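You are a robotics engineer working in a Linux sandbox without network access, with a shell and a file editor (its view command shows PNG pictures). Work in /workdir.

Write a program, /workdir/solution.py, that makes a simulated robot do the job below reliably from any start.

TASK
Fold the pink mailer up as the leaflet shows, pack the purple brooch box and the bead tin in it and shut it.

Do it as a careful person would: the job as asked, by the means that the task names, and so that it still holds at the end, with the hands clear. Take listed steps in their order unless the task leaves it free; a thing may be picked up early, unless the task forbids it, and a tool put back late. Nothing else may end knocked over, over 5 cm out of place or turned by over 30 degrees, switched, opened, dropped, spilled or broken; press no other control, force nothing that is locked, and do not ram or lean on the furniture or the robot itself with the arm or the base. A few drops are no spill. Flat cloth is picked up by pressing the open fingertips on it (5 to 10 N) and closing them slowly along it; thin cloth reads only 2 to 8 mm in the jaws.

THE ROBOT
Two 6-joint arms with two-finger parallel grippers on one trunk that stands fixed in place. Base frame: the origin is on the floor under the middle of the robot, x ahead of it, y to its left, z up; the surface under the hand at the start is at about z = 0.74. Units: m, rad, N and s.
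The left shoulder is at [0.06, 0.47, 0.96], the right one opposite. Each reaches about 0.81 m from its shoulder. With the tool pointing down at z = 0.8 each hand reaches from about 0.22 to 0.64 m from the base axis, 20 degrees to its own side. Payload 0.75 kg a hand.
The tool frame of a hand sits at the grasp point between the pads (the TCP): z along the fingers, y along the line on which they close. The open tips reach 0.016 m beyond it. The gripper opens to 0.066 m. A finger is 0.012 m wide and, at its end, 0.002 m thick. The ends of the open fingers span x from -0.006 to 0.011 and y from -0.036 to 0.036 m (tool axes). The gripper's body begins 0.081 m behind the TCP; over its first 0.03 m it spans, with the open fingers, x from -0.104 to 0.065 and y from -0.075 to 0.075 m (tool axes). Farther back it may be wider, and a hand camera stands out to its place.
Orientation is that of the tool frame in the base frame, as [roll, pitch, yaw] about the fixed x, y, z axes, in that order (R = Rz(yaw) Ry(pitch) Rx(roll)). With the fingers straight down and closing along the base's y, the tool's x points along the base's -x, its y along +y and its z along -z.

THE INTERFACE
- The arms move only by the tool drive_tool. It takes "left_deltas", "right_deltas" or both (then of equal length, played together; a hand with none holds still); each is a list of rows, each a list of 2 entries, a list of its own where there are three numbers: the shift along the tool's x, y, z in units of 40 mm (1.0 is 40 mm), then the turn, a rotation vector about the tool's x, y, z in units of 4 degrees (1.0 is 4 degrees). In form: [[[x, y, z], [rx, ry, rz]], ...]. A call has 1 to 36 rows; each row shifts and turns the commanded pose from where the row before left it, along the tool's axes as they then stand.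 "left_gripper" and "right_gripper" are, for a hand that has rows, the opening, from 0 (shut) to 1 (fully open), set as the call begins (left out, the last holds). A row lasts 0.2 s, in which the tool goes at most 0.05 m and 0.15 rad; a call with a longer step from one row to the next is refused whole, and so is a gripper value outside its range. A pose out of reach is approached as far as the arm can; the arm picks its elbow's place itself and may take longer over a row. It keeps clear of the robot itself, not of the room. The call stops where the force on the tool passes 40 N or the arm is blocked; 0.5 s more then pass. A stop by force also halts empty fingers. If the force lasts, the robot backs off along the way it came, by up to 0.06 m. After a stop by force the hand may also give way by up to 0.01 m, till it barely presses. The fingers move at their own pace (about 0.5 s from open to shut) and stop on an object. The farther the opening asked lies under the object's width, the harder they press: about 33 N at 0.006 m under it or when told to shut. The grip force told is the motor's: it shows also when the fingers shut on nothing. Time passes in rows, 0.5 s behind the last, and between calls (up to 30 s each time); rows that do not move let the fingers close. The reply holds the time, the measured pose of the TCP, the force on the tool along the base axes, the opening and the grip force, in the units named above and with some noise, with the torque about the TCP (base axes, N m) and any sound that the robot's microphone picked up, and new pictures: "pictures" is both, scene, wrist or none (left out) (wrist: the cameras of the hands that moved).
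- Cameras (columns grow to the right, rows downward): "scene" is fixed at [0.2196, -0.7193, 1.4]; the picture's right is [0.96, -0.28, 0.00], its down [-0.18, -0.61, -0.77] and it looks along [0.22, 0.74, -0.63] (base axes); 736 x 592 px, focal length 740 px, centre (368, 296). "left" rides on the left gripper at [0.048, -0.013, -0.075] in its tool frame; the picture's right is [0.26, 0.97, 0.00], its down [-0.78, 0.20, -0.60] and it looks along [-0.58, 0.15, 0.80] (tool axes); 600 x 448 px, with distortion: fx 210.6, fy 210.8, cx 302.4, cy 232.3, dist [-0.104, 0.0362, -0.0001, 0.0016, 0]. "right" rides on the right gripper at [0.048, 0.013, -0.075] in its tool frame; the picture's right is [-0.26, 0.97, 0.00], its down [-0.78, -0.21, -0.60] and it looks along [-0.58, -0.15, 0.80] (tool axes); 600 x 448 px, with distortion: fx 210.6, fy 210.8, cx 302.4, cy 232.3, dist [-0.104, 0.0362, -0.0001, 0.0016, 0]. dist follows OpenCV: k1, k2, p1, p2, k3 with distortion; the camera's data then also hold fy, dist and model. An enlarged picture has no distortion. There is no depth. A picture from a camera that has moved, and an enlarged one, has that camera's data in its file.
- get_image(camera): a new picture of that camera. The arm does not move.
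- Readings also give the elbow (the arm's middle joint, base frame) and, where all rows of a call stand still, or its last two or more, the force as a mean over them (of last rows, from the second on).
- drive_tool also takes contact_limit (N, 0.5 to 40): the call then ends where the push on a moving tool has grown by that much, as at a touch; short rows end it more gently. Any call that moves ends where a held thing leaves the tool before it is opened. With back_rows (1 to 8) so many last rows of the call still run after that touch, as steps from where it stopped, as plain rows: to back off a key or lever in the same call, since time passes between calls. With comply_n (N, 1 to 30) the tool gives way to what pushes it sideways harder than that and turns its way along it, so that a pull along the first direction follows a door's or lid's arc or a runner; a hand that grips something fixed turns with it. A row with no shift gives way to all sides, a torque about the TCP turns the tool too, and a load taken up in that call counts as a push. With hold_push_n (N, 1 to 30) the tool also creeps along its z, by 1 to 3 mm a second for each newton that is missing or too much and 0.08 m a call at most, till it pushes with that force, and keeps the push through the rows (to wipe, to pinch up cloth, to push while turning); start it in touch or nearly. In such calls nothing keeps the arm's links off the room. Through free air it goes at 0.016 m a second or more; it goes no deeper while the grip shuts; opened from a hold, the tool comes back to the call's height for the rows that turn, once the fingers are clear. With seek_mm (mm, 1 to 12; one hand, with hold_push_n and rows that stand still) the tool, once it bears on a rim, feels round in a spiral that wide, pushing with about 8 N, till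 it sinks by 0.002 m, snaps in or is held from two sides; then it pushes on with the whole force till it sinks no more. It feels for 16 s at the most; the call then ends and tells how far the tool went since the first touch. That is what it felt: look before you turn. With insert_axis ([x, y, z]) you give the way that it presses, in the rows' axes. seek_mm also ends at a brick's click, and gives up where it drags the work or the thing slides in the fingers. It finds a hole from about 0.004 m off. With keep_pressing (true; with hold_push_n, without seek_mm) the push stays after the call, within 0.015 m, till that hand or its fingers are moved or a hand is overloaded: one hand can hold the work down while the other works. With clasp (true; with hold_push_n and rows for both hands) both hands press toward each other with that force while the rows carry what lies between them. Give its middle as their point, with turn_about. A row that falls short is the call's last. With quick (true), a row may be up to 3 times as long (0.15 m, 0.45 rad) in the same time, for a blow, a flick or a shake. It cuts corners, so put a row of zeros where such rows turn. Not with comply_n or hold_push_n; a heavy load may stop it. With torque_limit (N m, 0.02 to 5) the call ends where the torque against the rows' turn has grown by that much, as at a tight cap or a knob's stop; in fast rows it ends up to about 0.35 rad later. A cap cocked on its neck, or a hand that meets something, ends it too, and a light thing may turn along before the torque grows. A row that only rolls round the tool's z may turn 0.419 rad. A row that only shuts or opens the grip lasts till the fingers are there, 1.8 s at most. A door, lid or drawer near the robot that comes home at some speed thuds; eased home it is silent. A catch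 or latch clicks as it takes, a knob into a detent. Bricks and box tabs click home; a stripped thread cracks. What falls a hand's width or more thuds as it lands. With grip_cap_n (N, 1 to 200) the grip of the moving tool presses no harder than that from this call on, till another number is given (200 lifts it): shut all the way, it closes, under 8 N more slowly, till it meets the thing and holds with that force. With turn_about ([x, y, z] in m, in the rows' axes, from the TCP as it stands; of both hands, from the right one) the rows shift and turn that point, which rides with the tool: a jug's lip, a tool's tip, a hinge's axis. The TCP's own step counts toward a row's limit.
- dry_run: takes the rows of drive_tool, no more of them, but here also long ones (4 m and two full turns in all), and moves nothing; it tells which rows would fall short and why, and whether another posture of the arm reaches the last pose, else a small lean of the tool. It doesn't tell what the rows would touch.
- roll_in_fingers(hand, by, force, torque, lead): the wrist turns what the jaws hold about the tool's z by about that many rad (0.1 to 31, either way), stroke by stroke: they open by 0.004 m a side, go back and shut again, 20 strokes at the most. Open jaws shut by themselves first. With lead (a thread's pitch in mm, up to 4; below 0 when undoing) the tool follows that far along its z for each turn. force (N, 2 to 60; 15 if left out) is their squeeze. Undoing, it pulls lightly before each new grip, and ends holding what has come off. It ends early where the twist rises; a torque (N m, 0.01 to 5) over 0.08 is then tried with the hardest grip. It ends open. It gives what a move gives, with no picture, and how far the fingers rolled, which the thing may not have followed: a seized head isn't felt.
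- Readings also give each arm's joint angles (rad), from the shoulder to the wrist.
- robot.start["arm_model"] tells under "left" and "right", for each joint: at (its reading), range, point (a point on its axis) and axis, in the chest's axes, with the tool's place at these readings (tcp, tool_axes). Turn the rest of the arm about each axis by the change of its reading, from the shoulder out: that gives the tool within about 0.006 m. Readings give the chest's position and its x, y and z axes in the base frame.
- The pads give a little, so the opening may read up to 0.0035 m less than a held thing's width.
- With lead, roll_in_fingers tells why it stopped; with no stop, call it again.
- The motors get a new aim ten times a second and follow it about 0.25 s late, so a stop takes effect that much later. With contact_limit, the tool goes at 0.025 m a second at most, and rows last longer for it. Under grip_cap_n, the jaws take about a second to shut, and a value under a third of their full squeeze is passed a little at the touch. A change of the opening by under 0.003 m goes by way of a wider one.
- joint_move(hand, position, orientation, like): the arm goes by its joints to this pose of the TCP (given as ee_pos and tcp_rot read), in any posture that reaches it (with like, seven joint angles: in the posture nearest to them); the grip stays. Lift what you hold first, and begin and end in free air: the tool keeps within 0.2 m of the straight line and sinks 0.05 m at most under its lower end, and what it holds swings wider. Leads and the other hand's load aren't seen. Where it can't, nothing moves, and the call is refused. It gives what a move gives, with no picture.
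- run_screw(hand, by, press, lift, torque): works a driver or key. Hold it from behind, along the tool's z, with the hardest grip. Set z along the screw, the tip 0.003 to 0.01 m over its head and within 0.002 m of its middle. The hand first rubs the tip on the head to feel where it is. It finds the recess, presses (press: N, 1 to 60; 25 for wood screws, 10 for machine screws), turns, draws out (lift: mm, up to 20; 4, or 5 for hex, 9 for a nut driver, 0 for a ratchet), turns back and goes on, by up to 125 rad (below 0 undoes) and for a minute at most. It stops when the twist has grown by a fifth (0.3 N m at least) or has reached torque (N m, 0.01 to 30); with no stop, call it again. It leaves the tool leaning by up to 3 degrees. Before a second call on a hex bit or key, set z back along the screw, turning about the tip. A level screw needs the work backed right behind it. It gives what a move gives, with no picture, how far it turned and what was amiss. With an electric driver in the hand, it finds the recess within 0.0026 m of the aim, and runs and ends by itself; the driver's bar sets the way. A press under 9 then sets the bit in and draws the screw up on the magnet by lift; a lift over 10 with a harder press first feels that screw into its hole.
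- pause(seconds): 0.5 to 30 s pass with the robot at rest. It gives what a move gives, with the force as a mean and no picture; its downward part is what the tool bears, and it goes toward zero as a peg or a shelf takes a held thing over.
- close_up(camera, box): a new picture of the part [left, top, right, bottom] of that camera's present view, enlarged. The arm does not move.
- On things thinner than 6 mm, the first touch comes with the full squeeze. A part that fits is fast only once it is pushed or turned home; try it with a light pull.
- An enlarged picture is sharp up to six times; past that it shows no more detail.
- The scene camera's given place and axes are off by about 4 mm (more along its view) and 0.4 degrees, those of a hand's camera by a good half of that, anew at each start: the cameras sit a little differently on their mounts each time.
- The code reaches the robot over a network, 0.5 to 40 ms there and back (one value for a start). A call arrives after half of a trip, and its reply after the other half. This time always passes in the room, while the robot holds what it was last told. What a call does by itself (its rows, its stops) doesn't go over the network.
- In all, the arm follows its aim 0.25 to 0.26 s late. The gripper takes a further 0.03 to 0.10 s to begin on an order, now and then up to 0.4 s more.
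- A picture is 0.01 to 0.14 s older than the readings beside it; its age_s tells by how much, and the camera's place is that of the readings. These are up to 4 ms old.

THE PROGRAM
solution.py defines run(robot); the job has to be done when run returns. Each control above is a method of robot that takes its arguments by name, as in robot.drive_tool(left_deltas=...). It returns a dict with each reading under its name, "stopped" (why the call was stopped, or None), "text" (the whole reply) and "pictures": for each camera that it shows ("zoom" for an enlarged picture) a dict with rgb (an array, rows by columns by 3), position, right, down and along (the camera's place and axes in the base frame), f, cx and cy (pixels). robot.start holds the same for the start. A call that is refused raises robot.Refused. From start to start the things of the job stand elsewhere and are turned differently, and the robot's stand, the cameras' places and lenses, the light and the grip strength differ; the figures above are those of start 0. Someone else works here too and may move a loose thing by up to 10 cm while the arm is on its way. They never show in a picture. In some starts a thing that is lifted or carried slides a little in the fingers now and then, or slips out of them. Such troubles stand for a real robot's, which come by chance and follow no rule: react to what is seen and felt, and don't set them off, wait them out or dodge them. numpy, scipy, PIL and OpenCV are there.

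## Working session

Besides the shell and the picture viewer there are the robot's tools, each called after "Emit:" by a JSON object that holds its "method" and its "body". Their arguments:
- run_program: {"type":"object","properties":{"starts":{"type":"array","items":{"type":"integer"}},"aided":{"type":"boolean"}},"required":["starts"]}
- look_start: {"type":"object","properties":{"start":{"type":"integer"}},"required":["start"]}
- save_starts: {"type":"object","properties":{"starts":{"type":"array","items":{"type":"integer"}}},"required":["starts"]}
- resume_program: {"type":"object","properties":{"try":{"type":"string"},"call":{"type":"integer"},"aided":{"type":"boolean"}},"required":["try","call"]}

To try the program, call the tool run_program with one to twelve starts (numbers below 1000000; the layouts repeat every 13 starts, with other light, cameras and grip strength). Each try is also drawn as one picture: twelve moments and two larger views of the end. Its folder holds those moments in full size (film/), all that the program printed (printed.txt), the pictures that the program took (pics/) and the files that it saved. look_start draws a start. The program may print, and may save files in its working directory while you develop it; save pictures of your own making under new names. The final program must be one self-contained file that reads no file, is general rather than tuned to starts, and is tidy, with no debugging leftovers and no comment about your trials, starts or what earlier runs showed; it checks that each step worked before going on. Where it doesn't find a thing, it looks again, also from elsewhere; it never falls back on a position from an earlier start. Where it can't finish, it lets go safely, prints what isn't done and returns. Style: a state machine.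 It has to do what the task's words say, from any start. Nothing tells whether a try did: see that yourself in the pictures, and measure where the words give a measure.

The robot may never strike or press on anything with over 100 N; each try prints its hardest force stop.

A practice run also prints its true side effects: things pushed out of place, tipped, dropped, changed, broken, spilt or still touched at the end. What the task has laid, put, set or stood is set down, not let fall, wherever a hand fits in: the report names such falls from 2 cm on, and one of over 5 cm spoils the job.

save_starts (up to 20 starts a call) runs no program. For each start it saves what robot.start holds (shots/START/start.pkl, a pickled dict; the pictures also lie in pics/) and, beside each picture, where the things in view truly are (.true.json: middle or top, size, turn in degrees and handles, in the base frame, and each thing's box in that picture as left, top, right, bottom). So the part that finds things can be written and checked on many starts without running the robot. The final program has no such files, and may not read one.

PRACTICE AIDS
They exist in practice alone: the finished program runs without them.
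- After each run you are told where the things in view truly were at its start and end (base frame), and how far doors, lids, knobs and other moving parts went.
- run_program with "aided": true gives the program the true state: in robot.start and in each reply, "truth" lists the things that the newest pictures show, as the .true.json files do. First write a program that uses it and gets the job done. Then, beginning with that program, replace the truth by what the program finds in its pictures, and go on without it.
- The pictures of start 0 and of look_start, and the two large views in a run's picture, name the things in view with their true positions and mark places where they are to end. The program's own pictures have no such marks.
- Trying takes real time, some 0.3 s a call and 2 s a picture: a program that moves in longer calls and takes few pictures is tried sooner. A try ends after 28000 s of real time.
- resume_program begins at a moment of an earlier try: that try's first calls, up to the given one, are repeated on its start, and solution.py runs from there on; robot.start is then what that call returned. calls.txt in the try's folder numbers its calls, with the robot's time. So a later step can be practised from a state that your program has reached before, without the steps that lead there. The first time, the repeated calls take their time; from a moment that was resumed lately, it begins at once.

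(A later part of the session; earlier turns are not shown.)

```bash
cd /workdir; for s in 1 2; do echo == $s; cat runs/063_start$s/out.txt | grep -v "STOPPED.*left the tool" | cut -c1-200; done
```

```text
== 1
[0 0s] SURVEY @13:53
 [33 52s] survey minshare 0.87 D[-2.3 -0.5 -0.4] [0.6 0.1 -0.3 -1.5 -0.3 -1.2][-6.6 0.8 -1.4] [-0.1 -0.1 -0 0.7 1.3 0.6][1.4 -2 -1 ]
 [40 63s] look [313 83 -72] q96 err[-0.1 0.1 0 ]
[40 63s] CLEAR bead tin @15:42
 [42 69s] hover bead tin 0.93 [324 -308 62] err[2.9 0.6 0.4]
 [56 88s] look [313 84 -72] q97 err[0 0.1 0 ]
[56 88s] SLIDE 305 @16:22
 [65 111s] slid dM[1 8 -0] |l [-183 50 3] e[0.5 3.4 -0.2] w0 |r [209 -11 3] e[3.7 -2.8 0.3] w0
 [75 122s] look [313 -0 -90] q97 err[0.5 -0.9 -0.8]
[75 122s] BACK_WALL @17:12
 [84 141s] pried dM[0 -2 -1] llw=36 |l [-95 200 33] e[-0.7 1.6 -3.7] w66 |r [64 201 5] e[3.9 2.7 -0.5] w0
 [96 159s] gripped dM[3 1 -3] llw=34 |l [-105 203 18] e[-3.5 5.4 5.9] w2 |r [61 201 29] e[0.9 3.1 -1.3] w0
 [106 173s] free dM[9 -3 -3] bw=97 llw=7 |l [-108 39 137] e[-3.6 5.3 3.4] w2 |r [-10 -37 12] e[0.2 -0.5 0.1] w0
 [110 178s] over dM[18 -5 -4] bw=139 lbe=-4 llw=-9 rbe=-4 |l [-102 -38 95] e[1.5 -4.2 -0.5] w4 |r [210 -51 104] e[0.4 0.5 1.7] w0
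 [114 184s] top dM[18 -5 -4] bw=144 lbe=-15 llw=-10 rbe=-15 |l [-103 -46 85] e[1.3 -1.1 4.2] w3 |r [33 25 25] e[2.5 8.9 3.9] w0
 [123 192s] top dM[21 -11 -6] bw=151 l=-9 lbe=-39 llw=-12 rbe=-39 |l [-101 -51 82] e[2.9 -6.2 0.8] w3 |r [35 15 21] e[4.9 -0.5 -0.1] w0
 [138 215s] look [441 -22 -76] q96 err[0.7 -0.9 0.1] bw=82 lbe=-17 rbe=-18
[138 215s] SLIDE 418 @19:59
 [147 236s] slid dM[5 7 1] |l [-196 2 3] e[1.2 -0.4 0.1] w0 |r [193 -12 3] e[1.3 -4.1 -0.5] w0
 [157 247s] look [425 -3 -89] q96 err[1.1 -0.2 -0.2]
[157 247s] FRONT_WALL @20:49
 [166 267s] pried dM[2 3 -2] fw=31 riw=0 rwt=-0 |l [37 -82 31] e[1 -13.1 -15.6] w66 |r [87 14 5] e[1 -0.3 -0.2] w0
 [173 275s] under dM[2 3 -2] fw=12 riw=0 rwt=-0 |l [39 -88 21] e[3.1 -4.8 -2.8] w66 |r [87 14 5] e[1 0.1 -0 ] w0
 [176 278s] 60 dM[2 4 -2] fw=49 riw=0 rwt=-0 |l [39 -69 55] e[2.9 -11.3 -8.2] w66 |r [87 14 5] e[0.7 0.1 0 ] w0
 [179 280s] 110 dM[2 4 -2] fw=110 riw=0 rwt=-0 |l [41 -18 67] e[4.6 -2.1 5.3] w66 |r [87 14 5] e[0.9 -0 0 ] w0
 [182 282s] top dM[2 4 -3] fw=146 lfe=-23 rfe=-23 riw=0 rwt=-0 |l [39 4 46] e[2.6 -4.2 5.6] w66 |r [87 14 5] e[1.3 0.4 -0.5] w0
 [191 291s] top dM[2 4 -3] fw=152 lfe=-49 rfe=-49 riw=0 rwt=-0 |l [37 7 40] e[1 -1.3 -0 ] w65 |r [87 14 5] e[1 0.2 -0.4] w0
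 [204 307s] look [431 -4 -92] q97 err[1.2 -0.5 -0.8] fw=89 lfe=-23 rfe=-24
[204 307s] EARS -1 @22:29
 [211 329s] top dM[1 -0 -1] lbe=144 |l [-63 31 13] e[1.2 -2.7 -1.9] w0 |r [23 -22 4] e[2.5 -1.9 -0.4] w0
 [219 348s] top dM[6 5 -5] fw=80 lbe=84 lfe=144 rwt=-0 |l [-66 -28 14] e[-1.8 3 -1.1] w0 |r [26 -18 3] e[5.6 2.2 -0.6] w0
 [232 368s] look [434 -11 -95] q97 err[0.9 -0.9 -1 ] fw=79 lbe=84 lfe=81
[232 368s] EARS 1 @23:55
 [239 390s] top dM[2 0 -0] rbe=142 riw=0 rwt=-0 |l [-20 -22 4] e[-0.4 -1.8 -0.1] w0 |r [64 32 15] e[0.2 -1.5 -0.1] w0
 [247 408s] top dM[2 0 -0] fw=85 rbe=82 rfe=140 riw=0 rwt=-0 |l [-21 -22 4] e[-0.5 -1.9 -0.2] w0 |r [67 -31 15] e[3 2.6 -0.2] w0
 [260 428s] look [431 -8 -95] q95 err[1.2 -0.3 -0 ] fw=85 rbe=82 rfe=79
[260 428s] SIDE_WALL -1 @24:55
 [269 447s] pried dM[1 -0 -1] liw=51 low=7 lwt=13 |l [-150 -11 53] e[16.4 -6.7 -2.2] w66 |r [27 -19 3] e[2.9 -1.5 -0.4] w0
 [279 467s] raised dM[1 -0 -1] liw=33 lwt=3 |l [-180 -5 150] e[2.3 -0.9 -0.3] w66 |r [27 -20 3] e[3.1 -1.6 -0.4] w0
 [303 497s] seated 67.5 dM[1 1 -0] liw=88 low=47 lwt=31 |l [-94 -12 67] e[-2.1 -0.5 0.4] w0 |r [26 -19 3] e[1.7 -1 -0.4] w0
 [317 513s] look [433 -7 -95] q95 err[0.9 -0.4 0 ] lfe=89(81!) low=46 lwt=41(29!) liw=62(77!)
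[317 513s] SIDE_WALL -1 @26:39
[331] STOPPED stopped in row 5 (left hand): the force on the tool passed its limit at 40 N (the readings
!! Trying to roll the side walls over the ears: stopped in row 5 (left hand): the force on the tool passed its limit at 40 N (the readings are from after the stop); the commanded pose is now the measu
 [346 560s] look [431 -4 -95] q93 err[0.8 -0.3 0 ] fw=89 bw=89 low=51 lwt=34 liw=66(77!)
[346 560s] SIDE_WALL -1 @27:35
[363] STOPPED stopped in row 2 (right hand): the force on the tool passed its limit at 40 N (the reading
!! Trying to roll the side walls over the ears: stopped in row 2 (right hand): the force on the tool passed its limit at 40 N (the readings are from after the stop); the commanded pose is now the meas
 [378 611s] look [428 19 -99] q95 err[1.5 -0.1 -0.8] lfe=110(86!) lwt=51(44!) liw=65(74!) rfe=70
[378 611s] SIDE_WALL -1 @28:37
halted
== 2
[0 0s] SURVEY @13:55
 [33 51s] survey minshare 0.88 D[-0.6 -2.2 -0.1] [-0.4 0 -0.2 1.6 -2 -3.4][-4.9 -0.3 -1.4] [-0.4 0 -0.1 0.9 0.7 1 ][1.1 -1 -0.4]
 [40 62s] look [325 -5 -96] q96 err[-0.2 0.1 0 ]
[40 62s] CLEAR brooch box @15:41
 [42 68s] hover brooch box 0.88 [481 295 132] err[1.3 0.3 -0.9]
 [56 88s] look [325 -5 -96] q97 err[-0.2 0 0 ]
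[56 88s] CLEAR bead tin @16:19
 [58 95s] hover bead tin 0.78 [531 -306 16] err[-1.2 1.3 0.1]
 [72 115s] look [325 -5 -96] q96 err[-0.2 0 -0 ]
[72 115s] SLIDE 305 @16:57
 [81 135s] slid dM[-2 5 -1] |l [-199 -6 2] e[-3 -1.1 -0.6] w0 |r [194 -1 3] e[-0.8 -0.5 -0.1] w0
 [91 146s] look [311 2 -92] q96 err[-0.3 -0.2 0.6]
[91 146s] BACK_WALL @17:51
 [100 165s] pried dM[-0 1 -0] llw=29 |l [-101 200 26] e[-6.4 1.6 -9.9] w66 |r [62 199 5] e[1.7 1.4 -0.3] w0
 [112 183s] gripped dM[2 2 -1] llw=34 |l [-105 204 17] e[-3.6 6.3 4.7] w2 |r [61 198 30] e[1.2 0.1 -0.4] w0
 [122 197s] free dM[10 -6 -1] bw=99 llw=6 |l [-106 38 133] e[-1.8 4.4 -0.7] w2 |r [-10 -38 10] e[0.2 -2.4 -1.6] w0
 [126 202s] over dM[15 -9 -2] bw=138 llw=-10 |l [-103 -33 97] e[0.8 1.1 1.3] w3 |r [210 -51 102] e[-0 -0.5 0.5] w0
 [130 208s] top dM[15 -9 -2] bw=143 lbe=-12 llw=-12 rbe=-12 |l [-103 -43 87] e[0.5 2.2 5.7] w3 |r [32 23 26] e[1.6 7.7 4.4] w0
 [139 216s] top dM[17 -14 -3] bw=149 l=-9 lbe=-32 llw=-12 rbe=-32 |l [-102 -49 83] e[2.1 -4.1 1.6] w2 |r [34 15 22] e[3.6 -0.5 0.7] w0
 [154 238s] look [430 -10 -83] q94 err[-0.3 -0.5 0.5] bw=83 lbe=-14 rbe=-14
[154 238s] FRONT_WALL @20:32
!! Trying to raise the front wall: the left arm cannot take the joint angles [62 71 20 -7 90 -18].
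 [175 274s] look [430 -10 -83] q94 err[-0.4 -0.1 -0.4]
[175 274s] FRONT_WALL @21:20
!! Trying to raise the front wall: the left arm cannot take the joint angles [62 70 21 -7 89 -18].
 [196 311s] look [430 -9 -83] q96 err[0 -0.5 0.6] riw=5(0!)
[196 311s] FRONT_WALL @22:08
!! Trying to raise the front wall: the left arm cannot take the joint angles [62 70 21 -7 89 -18].
 [217 348s] look [431 -8 -83] q93 err[-0.2 -0.4 0.6] riw=5(0!)
[217 348s] FRONT_WALL @22:59
halted
```

```bash
cd /workdir; ls; wc -l src/*.py; cat src/p0_head.py src/p1_arms.py
```

```text
build.py
dev
mont.py
pics
runs
shots
solution.py
src
src_0300
src_0440
start0
tab.py
usedev.sh
v
  107 src/p0_head.py
  260 src/p1_arms.py
   68 src/p2_mailer.py
  296 src/p3_sight.py
  108 src/p4_moves.py
  111 src/p5_looks.py
  421 src/p6_steps.py
  133 src/p7_machine.py
 1504 total
"""Fold the pink mailer, pack the brooch box and the bead tin in it, and shut it.

Lengths are in mm and angles in degrees, joint angles apart. Work on the mailer is planned in its
own frame: the origin is on the table under the middle of its floor, u runs to the robot's right,
v toward the lid and z up.
"""
from collections import Counter
from enum import Enum

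import cv2
import numpy as np
from scipy.ndimage import gaussian_filter1d
from scipy.spatial import cKDTree
from scipy.spatial.transform import Rotation

U, V, Z = np.eye(3)
LEFT, RIGHT = -1, 1
SIDES = (LEFT, RIGHT)
NAME = {LEFT: "left", RIGHT: "right"}
TABLE = 740.0


class Trouble(Exception):
    """A step cannot be carried out."""


class Slip(Trouble):
    """What the jaws held has left them."""


# ---------------------------------------------------------------- geometry

def sin(degrees):
    return np.sin(np.radians(degrees))


def cos(degrees):
    return np.cos(np.radians(degrees))


def unit(vector):
    return np.asarray(vector, float) / np.linalg.norm(vector)


def wrap(degrees, period=360):
    return (degrees + period / 2) % period - period / 2


def turn(axis, degrees):
    x, y, z = axis
    cross = np.array([[0, -z, y], [z, 0, -x], [-y, x, 0]])
    return np.eye(3) + sin(degrees) * cross + (1 - cos(degrees)) * cross @ cross


def place(point=(0, 0, 0), axes=np.eye(3)):
    pose = np.eye(4)
    pose[:3, :3], pose[:3, 3] = axes, point
    return pose


def about(point, axis, degrees):
    axes = turn(axis, degrees)
    return place(point - axes @ point, axes)


def nudge(change):
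    """The pose for a shift and a rotation vector."""
    return place(change[:3], Rotation.from_rotvec(change[3:], degrees=True).as_matrix())


def apply(pose, points):
    return np.asarray(points, float) @ pose[:3, :3].T + pose[:3, 3]


def inverse(pose):
    return place(-pose[:3, :3].T @ pose[:3, 3], pose[:3, :3].T)


def rotation_vector(axes):
    return Rotation.from_matrix(axes).as_rotvec(degrees=True)


def gap(a, b):
    """The distance and the angle between two poses."""
    angle = np.arccos(np.clip((np.sum(a[:3, :3] * b[:3, :3]) - 1) / 2, -1, 1))
    return np.linalg.norm(a[:3, 3] - b[:3, 3]), np.degrees(angle)


def blend(a, b, share):
    swing = nudge(np.r_[0, 0, 0, share * rotation_vector(a[:3, :3].T @ b[:3, :3])])
    return place(a[:3, 3] + share * (b[:3, 3] - a[:3, 3]), a[:3, :3] @ swing[:3, :3])


def on_table(x, y, yaw):
    return place((x, y, TABLE), turn(Z, yaw))


def coordinates(frame):
    return frame[0, 3], frame[1, 3], np.degrees(np.arctan2(frame[1, 0], frame[0, 0]))


def block(low, high, spacing=16):
    """Points that fill a box."""
    ranges = [np.linspace(a, b, int(np.ceil((b - a) / spacing)) + 1) for a, b in zip(low, high)]
    return np.stack(np.meshgrid(*ranges), -1).reshape(-1, len(low))


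# ---------------------------------------------------------------- arms

JOINTS = [0, 1, 3, 4, 5, 6]
JOINT_STIFFNESS = np.array([70, 280, 250, 78, 45, 12.0])    # N m / rad
FRICTION = np.array([0.11, 0.1, 0.29, 0.14, 0.19, 0.15])    # degrees by which a joint trails its aim
LOAD_FRICTION = np.array([0, 0.14, 0.03, 0.26, 0, 0])       # the same for each 100 mm of lever of the hand's weight
SAG = np.array([0, 0.22, 0.17, 0.5, 0.38, 0])               # degrees for each 100 mm of that lever
USUAL_JOINTS = np.radians([40, 25, 90, 20, 60, 0])
OPEN = 66.0
TIP = np.array([2.0, 0.0, 16.0])                            # between the fingertips, tool frame
HULL = np.vstack([block((-4, -35, -15), (8, 35, 16)), block((-18, -52, -55), (20, 52, -20)),
                  block((-20, -72, -105), (20, 72, -70)), block((25, -25, -112), (65, 25, -78)),
                  block((-115, -24, -148), (-25, 24, -98), 24), block((-25, -25, -215), (25, 25, -105), 25)])


def tool(back, camera):
    """Tool axes for a hand whose wrist lies toward `back` and whose camera is toward `camera`."""
    z = -unit(back)
    x = unit(camera - z * (z @ camera))
    return np.c_[x, np.cross(z, x), z]


def finger(axes, toward, opening=OPEN):
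    """The tip of the finger that stands toward a direction, in the tool frame."""
    return TIP + np.sign(axes[:, 1] @ toward) * opening / 2 * V


def at(point, axes, tip=TIP):
    return place(np.subtract(point, axes @ tip), axes)


class Hand:
    """One arm: its kinematics, its calibration and the aim that its motors have."""

    def __init__(self, side, start):
        self.name = NAME[side]
        model = start["arm_model"][self.name]
        chest = np.array(start["chest position"])
        self.zero = np.array(model["at"])[JOINTS]
        self.limits = np.array(model["range"])[JOINTS]
        self.points = 1000 * (np.array(model["point"])[JOINTS] + chest)
        self.axes = np.array([unit(model["axis"][j]) for j in JOINTS])
        u, _, vt = np.linalg.svd(np.array(model["tool_axes"]).T)
        self.home = place(1000 * (model["tcp"] + chest), u @ vt)
        self.offsets = np.zeros(6)
        self.shift = np.zeros(3)
        self.mount = np.zeros(6)
        self.restart(start)

    def restart(self, reading):
        """At the start and after a stop, the motors aim so that the arm rests where it is."""
        self.joints = self.joints_read(reading)
        self.drift, self.bend, self.push = np.zeros(6), np.zeros(6), np.zeros(3)
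        self.aim_at(self.joints, self.push)

    def chain(self, joints):
        """The tool's pose and the Jacobian at these joint angles."""
        axes, origin, points, directions = np.eye(3), np.zeros(3), [], []
        for point, axis, angle in zip(self.points, self.axes, np.degrees(joints - self.zero)):
            points.append(axes @ point + origin)
            directions.append(axes @ axis)
            swing = turn(axis, angle)
            origin, axes = origin + axes @ (point - swing @ point), axes @ swing
        pose = place(origin, axes) @ self.home
        return pose, np.c_[np.cross(directions, pose[:3, 3] - np.array(points)), directions].T

    def invert(self, pose, joints):
        scale = np.array([1e-3, 1e-3, 1e-3, 1, 1, 1])
        for _ in range(40):
            now, jacobian = self.chain(joints)
            swing = np.radians(rotation_vector(pose[:3, :3] @ now[:3, :3].T))
            error, jacobian = scale * np.r_[pose[:3, 3] - now[:3, 3], swing], scale[:, None] * jacobian
            if np.abs(error).max() < 1e-5:
                return joints
            step = np.linalg.solve(jacobian.T @ jacobian + 1e-6 * np.eye(6), jacobian.T @ error)
            joints = joints + step * min(1, 0.4 / np.abs(step).max())
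        raise Trouble(f"the {self.name} hand cannot reach its place")

    def pose_read(self, reading):
        axes = Rotation.from_euler("xyz", reading[self.name + "_tcp_rot"]).as_matrix()
        return place(1000 * np.array(reading[self.name + "_ee_pos"]), axes)

    def joints_read(self, reading):
        return self.invert(self.pose_read(reading), np.array(reading[self.name + "_joint angles"])[JOINTS])

    def pose(self, joints):
        """Where the tool truly is when the joints read so."""
        return place(self.shift) @ self.chain(joints + self.offsets)[0]

    def solve(self, pose, near):
        joints = self.invert(place(-self.shift) @ pose, near + self.offsets) - self.offsets
        if np.any(joints < self.limits[:, 0]) or np.any(joints > self.limits[:, 1]):
            raise Trouble(f"the {self.name} arm cannot take the joint angles {np.degrees(joints).round()}")
        return joints

    def posture(self, pose):
        """The joints for a pose, with the wrist bent its usual way."""
        joints = self.invert(pose, USUAL_JOINTS)
        if joints[4] < 0:
            joints = joints * (1, 1, 1, 1, -1, 1) + (0, 0, 0, np.pi, 0, np.pi)
        return self.solve(pose, wrap(joints, 2 * np.pi))

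    def between(self, start, end):
        """Joint angles on the straight way between two postures, a row apart."""
        count = 1
        while True:
            track = np.linspace(start, end, count + 1)
            poses = [self.pose(joints) for joints in track]
            size = max(np.max(np.divide(gap(a, b), (35, 7))) for a, b in zip(poses, poses[1:]))
            if size <= 1:
                return list(track[1:])
            count = int(count * size) + 1

    def routes(self, pose, detours):
        """Joint tracks to a pose: the straight one first, then ones that step aside at either end or both."""
        start, end = self.joints, self.posture(pose)
        yield [start] + self.between(start, end)
        for detour in detours:
            for ends in (start,), (end,), (start, end):
                try:
                    stops = [start] + [self.solve(place(detour) @ self.pose(joints), joints) for joints in ends] + [end]
                except Trouble:
                    continue
                yield [start] + [joints for leg in zip(stops, stops[1:]) for joints in self.between(*leg)]

    def room(self, joints, obstacles):
        """The hand's distance from the obstacles, the table and the robot's stand."""
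        x, y, z = apply(self.pose(joints), HULL).T
        stand = np.hypot(np.maximum(x - 174, 0), np.maximum(z - TABLE - 95, 0))
        return min(obstacles.query(np.c_[x, y, z], distance_upper_bound=40)[0].min(), z.min() - TABLE, stand.min())

    def freedom(self, joints):
        """The degrees to the nearest joint limit or to a straight wrist."""
        return np.degrees(min(np.abs(joints[:, None] - self.limits).min(), abs(joints[4])))

    def aim_at(self, joints, force):
        """The pose to command for these joints: ahead of them by sag, friction and the wanted push."""
        pose, jacobian = self.chain(joints)
        bend = jacobian.T @ np.r_[force, np.cross(pose[:3, :3] @ TIP, force)] / 1000 / JOINT_STIFFNESS
        self.drift = np.clip(self.drift + np.degrees(joints + bend - self.joints - self.bend) / 0.15, -1, 1)
        self.joints, self.bend = joints, bend
        levers = (jacobian[2] + np.cross(jacobian[3:].T, -120 * pose[:3, 2])[:, 2]) / 100
        ahead = SAG * levers + (FRICTION + LOAD_FRICTION * np.abs(levers)) * self.drift
        self.aim = self.chain(joints + bend + np.radians(ahead))[0]
        return self.aim


def divide(legs, step, swing):
    """Cuts legs, a pair of poses a hand, into equally many pieces and gives the pose after each."""
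    count = max(1, int(np.ceil(np.max(np.array([gap(*leg) for leg in legs.values()]) / (step, swing)) - 0.01)))
    return {side: [blend(*leg, k / count) for k in range(1, count + 1)] for side, leg in legs.items()}


def row(start, end):
    step = inverse(start) @ end
    return [(step[:3, 3] / 40).tolist(), (rotation_vector(step[:3, :3]) / 4).tolist()]


class Arms:
    """Moves both hands. Poses and pushes are given in `frame`, in dicts by side."""

    def __init__(self, robot):
        self.robot = robot
        self.reading = robot.start
        self.hands = {side: Hand(side, robot.start) for side in SIDES}
        self.frame = np.eye(4)
        self.aligned = False

    def wanted(self, side):
        hand = self.hands[side]
        return inverse(self.frame) @ hand.pose(hand.joints)

    def reached(self, side):
        hand = self.hands[side]
        return inverse(self.frame) @ hand.pose(hand.joints_read(self.reading))

    def width(self, side):
        return 1000 * self.reading[NAME[side] + "_width"]

    def move(self, paths, step=20, swing=7, **options):
        """Goes in straight lines from pose to pose, at most `step` mm and `swing` degrees a row."""
        paths = {side: path if isinstance(path, list) else [path] for side, path in paths.items()}
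        tracks = {side: [self.hands[side].joints] for side in paths}
        for index in range(max(map(len, paths.values()))):
            legs = {side: (self.hands[side].pose(tracks[side][-1]), self.frame @ path[min(index, len(path) - 1)])
                    for side, path in paths.items()}
            for side, poses in divide(legs, step, swing).items():
                for pose in poses:
                    tracks[side].append(self.hands[side].solve(pose, tracks[side][-1]))
        self.play({side: track[1:] for side, track in tracks.items()}, **options)

    def travel(self, poses, obstacles, **options):
        """Goes by the joints through free air, making a detour where obstacles are near the way."""
        tracks = {}
        for side, pose in poses.items():
            hand, other = self.hands[side], self.hands[-side]
            others = [other.pose(other.joints)] if -side not in poses else [self.frame @ poses[-side]]
            tree = cKDTree(np.vstack([obstacles] + [apply(pose, HULL) for pose in others]))
            tracks[side], best = None, -np.inf
            for track in hand.routes(self.frame @ pose, [self.frame[:3, :3] @ way * size for size in (50, 110)
                                                         for way in (Z, (side, -0.3, 0.5), (side / 2, -1, 0.3))]):
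                room = np.array([hand.room(joints, tree) for joints in track])
                tips = np.array([apply(hand.pose(joints), TIP) for joints in track])
                needed = [room[end] + 0.15 * np.linalg.norm(tips - tips[end], axis=1) for end in (0, -1)]
                spare = np.min(room - np.minimum(np.min(needed, 0), 25))
                if spare > best + 2:
                    tracks[side], best = track[1:], spare
                if spare > -2:
                    break
        self.play(tracks, **options)

    def play(self, tracks, push=None, grip=None, stay=0, **options):
        """Sends joint tracks; a push lasts till another is given."""
        aims = {side: [self.hands[side].aim] for side in tracks}
        length = max(map(len, tracks.values())) + stay
        before = {side: self.hands[side].push for side in tracks}
        for side, force in (push or {}).items():
            self.hands[side].push = self.frame[:3, :3] @ force
        for index in range(length):
            share, legs = min(1, (index + 1) / min(3, length)), {}
            for side, track in tracks.items():
                hand = self.hands[side]
                force = before[side] + share * (hand.push - before[side])
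                legs[side] = aims[side][-1], hand.aim_at(track[min(index, len(track) - 1)], force)
            for side, poses in divide(legs, 48, 8.3).items():
                aims[side] += poses
        rows = {side: [row(*leg) for leg in zip(poses, poses[1:])] for side, poses in aims.items()}
        options.update({NAME[side] + "_gripper": opening / OPEN for side, opening in (grip or {}).items()})
        for first in range(0, max(map(len, rows.values())), 36):
            deltas = {NAME[side] + "_deltas": rows[side][first:first + 36] for side in rows}
            try:
                self.reading = self.robot.drive_tool(**deltas, **options)
                stopped = self.reading["stopped"] or "out of reach" in self.reading["text"] and "a pose is out of reach"
            except self.robot.Refused as refusal:
                stopped = str(refusal)
            if stopped:
                for side in rows:
                    self.hands[side].restart(self.reading)
                self.aligned = False
                raise (Slip if "left the tool" in stopped else Trouble)(stopped)

    def align(self):
        """Rows are steps from the commanded pose, which no reading tells: this sets it to a known one."""
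        if self.aligned:
            return
        self.aligned = True
        for hand in self.hands.values():
            hand.restart(self.reading)
            try:
                self.reading = self.robot.joint_move(
                    hand=hand.name, position=(hand.aim[:3, 3] / 1000).tolist(),
                    orientation=Rotation.from_matrix(hand.aim[:3, :3]).as_euler("xyz").tolist(),
                    like=list(self.reading[hand.name + "_joint angles"]))
            except self.robot.Refused as refusal:
                print(f"The {hand.name} arm keeps its aim: {refusal}")

    def wait(self, seconds):
        self.reading = self.robot.pause(seconds=seconds)
```

```bash
cd /workdir; cat src/p2_mailer.py src/p4_moves.py
```

```text
# ---------------------------------------------------------------- the mailer

CARD = 2.8
HALF_WIDTH, HALF_DEPTH, WALL = 98.3, 61.5, 61.0
EAR_ROOT, EAR_TIP = 95.0, 153.0
TOP_ROOT, INNER_ROOT, INNER_TIP = 159.3, 166.2, 226.2
LID_ROOT, TUCK_ROOT, TUCK_TIP = 122.7, 241.8, 297.3
WING_ROOT, WING_TIP = 86.5, 139.5


def mirrored(half):
    return half + [(-u, v) for u, v in half[::-1]]


def panels():
    """Each panel's parent, a point of its crease, the way it lies from there, and its outline."""
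    table = {
        "floor": (None, (0, 0), V, mirrored([(HALF_WIDTH, -HALF_DEPTH), (HALF_WIDTH, HALF_DEPTH)])),
        "front": ("floor", (0, -HALF_DEPTH), -V,
                  mirrored([(4, -113), (9, -117), (11, -122.5), (EAR_ROOT, -122.5), (EAR_ROOT, -HALF_DEPTH)])),
        "back": ("floor", (0, HALF_DEPTH), V, mirrored([(EAR_ROOT, HALF_DEPTH), (EAR_ROOT, LID_ROOT)])),
        "lid": ("back", (0, LID_ROOT), V, mirrored([(WING_ROOT, LID_ROOT), (WING_ROOT, TUCK_ROOT)])),
        "tuck": ("lid", (0, TUCK_ROOT), V,
                 mirrored([(82.8, TUCK_ROOT), (83, 274.5), (81.4, 283), (76.5, 290.6), (69.3, 296), (61, TUCK_TIP)])),
    }
    ear = [(EAR_ROOT, 64), (EAR_TIP, 68.6), (EAR_TIP, 104.6), (128, 118.3), (EAR_ROOT, 120.5)]
    halves = {
        "wing": ("lid", WING_ROOT, [(WING_ROOT, 124.5), (96, 126.3), (104.6, 130.8), (113.4, 138), (122, 147.8),
                                    (130.9, 161.2), (WING_TIP, 175), (WING_TIP, 218), (WING_ROOT, 235.8)]),
        "back ear": ("back", EAR_ROOT, ear),
        "front ear": ("front", EAR_ROOT, [(u, -v) for u, v in ear]),
        "outer": ("floor", HALF_WIDTH, [(HALF_WIDTH, -63), (TOP_ROOT, -63), (TOP_ROOT, 63), (HALF_WIDTH, 63)]),
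        "top": ("outer", TOP_ROOT, [(TOP_ROOT, -59), (INNER_ROOT, -58.7), (INNER_ROOT, 58.7), (TOP_ROOT, 59)]),
        "inner": ("top", INNER_ROOT, [(INNER_ROOT, -58.7), (INNER_TIP, -55.9), (INNER_TIP, 55.9), (INNER_ROOT, 58.7)]),
    }
    for side in SIDES:
        for name, (parent, root, outline) in halves.items():
            table[name, side] = ((parent, side) if parent in halves else parent, (side * root, 0), side * U,
                                 [(side * u, v) for u, v in outline])
    return table


PANELS = panels()
CREASES = [name for name in PANELS if name != "floor"]


def filling(outline, spacing):
    """Points in the middle of the card that fill a panel."""
    outline = np.array(outline, np.float32)
    points = block(outline.min(0), outline.max(0), spacing)
    inside = [cv2.pointPolygonTest(outline, point, True) > -1 for point in points.tolist()]
    return np.c_[points[inside], np.full(sum(inside), CARD / 2)]


FILLING = {name: filling(outline, 9) for name, (_, _, _, outline) in PANELS.items()}


def folded(angles):
    """The pose of each panel in the mailer's frame; a panel's own frame is that of the flat blank."""
    poses = {}
    for name, (parent, root, way, _) in PANELS.items():
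        if parent is None:
            poses[name] = np.eye(4)
        else:
            poses[name] = poses[parent] @ about(np.r_[root, CARD / 2], np.cross(way, Z), angles.get(name, 0))
    return poses


# ---------------------------------------------------------------- ways of handling card

NO_PUSH = np.zeros(3)


def leaning(side, lean, toward_lid=0):
    """The direction from fingertips to wrist, leaning outward and turned toward the lid."""
    return np.array([side * sin(lean) * cos(toward_lid), sin(lean) * sin(toward_lid), cos(lean)])


def sweep(start, end, step=15):
    return np.linspace(start, end, int(np.ceil(abs(end - start) / step)) + 1)[1:]


class Folder:
    """The moves that the steps of the job are made of."""

    def __init__(self, robot):
        self.arms = Arms(robot)
        self.angles = {name: 0.0 for name in CREASES}

    def tip(self, side, tip=TIP):
        return apply(self.arms.reached(side), tip)

    def card(self):
        return np.vstack([apply(pose, FILLING[name]) for name, pose in standing(self.arms.frame, self.angles).items()])

    def travel(self, poses, **options):
        self.arms.travel(poses, self.card(), **options)

    def shift(self, side, by, **options):
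        return self.arms.move({side: place(by) @ self.arms.wanted(side)}, **options)

    def rise(self, *sides, height=90):
        """Lets go of any push and takes the fingertips straight up."""
        poses = {side: self.arms.wanted(side) for side in sides}
        paths = {side: place(Z * max(0, height - apply(pose, TIP)[2])) @ pose for side, pose in poses.items()}
        self.arms.move(paths, step=30, push={side: NO_PUSH for side in sides})

    def land(self, side, spot, axes, level, tip=TIP):
        """Comes down on a surface at about this level and tells where it was met."""
        self.arms.move({side: at((*spot, level + 7), axes, tip)}, push={side: NO_PUSH})
        self.arms.move({side: at((*spot, level - 1), axes, tip)}, step=4, push={side: -3 * Z}, stay=1)
        return self.tip(side, tip)[2]

    def hold(self, side, spot, back, force=16, entry=(0, 0, 75), level=CARD + 2.5, camera=Z):
        """Pins the mailer to the table with the fingertips."""
        axes = tool(back, camera)
        self.travel({side: at(np.r_[spot, level] + entry, axes)}, grip={side: 0})
        met = self.land(side, spot, axes, level)
        if met > level + 5:
            raise Trouble("the fingers meet something above the place to hold")
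        self.arms.move({side: at((*spot, met), axes)}, push={side: -force * Z}, stay=2)

    def let_go(self, side, by=(0, 0, 80)):
        self.shift(side, 8 * Z, push={side: NO_PUSH})
        self.shift(side, by)

    def work(self, side, path, push, bracing=1.0, **options):
        """Moves one hand against the card while the other, which holds the mailer, braces against its push."""
        arms, path = self.arms, path if isinstance(path, list) else [path]
        held, brace = arms.wanted(-side), np.r_[-bracing * push[:2], arms.hands[-side].push[2]]
        for _ in range(4):
            try:
                return arms.move({side: path, -side: held}, push={side: push, -side: brace}, **options)
            except Slip:
                path = path[np.argmin([gap(pose, arms.reached(side))[0] for pose in path]):]
        raise Trouble("the card keeps slipping from the fingers")

    def insist(self, side, ways, rounds, most=16):
        """Keeps a hand at its place along some directions, against the card's spring, while a crease gives."""
        arms = self.arms
        for _ in range(rounds):
            off = self.tip(side) - apply(arms.wanted(side), TIP)
            push = arms.frame[:3, :3].T @ arms.hands[side].push - 0.3 * sum(way * (way @ off) for way in ways)
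            arms.move({side: arms.wanted(side)}, push={side: push * min(1, most / np.linalg.norm(push))}, stay=2)

    def pry(self, side, root, way, length, camera, top, force=8):
        """Lifts a flat flap by the friction of a fingertip on its edge, till it keeps some of the bend."""
        axes = tool(way * sin(6) + Z * cos(6), camera)
        tip = finger(axes, way)

        def along(angle):
            return way * cos(angle) + Z * sin(angle)

        def on_arc(angle, radius=length):
            return at(root + radius * along(angle) + level * Z, axes, tip)

        outside = root + way * (length + 6)
        self.travel({side: at(outside + 45 * Z, axes, tip)}, grip={side: OPEN})
        level = self.land(side, outside[:2], axes, 1.5, tip) - 0.3
        self.work(side, on_arc(0, length - 1), -10 * way - 2 * Z, bracing=0.5, step=2, stay=2)
        self.work(side, [on_arc(angle) for angle in sweep(0, top, 8)], -force * along(top / 2), bracing=0.7, step=11)
        self.note('pried')
        self.arms.wait(2)
        self.work(side, on_arc(top - 8, length + 16), NO_PUSH)

    def scoop(self, side, root, way, length, axes, depth=15, level=7):
        """Slides the lower finger under a raised edge; gives the poses that carry it round the crease."""
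        tip = finger(axes, way)

        def on_arc(angle, radius=length - depth):
            return at(root + radius * (way * cos(angle) + Z * sin(angle)) + level * cos(angle) * Z, axes, tip)

        self.travel({side: place(45 * Z) @ on_arc(0, length + 16)}, grip={side: OPEN})
        self.arms.move({side: on_arc(0, length + 8)}, step=12)
        self.arms.move({side: on_arc(0)}, step=6)
        return on_arc
```

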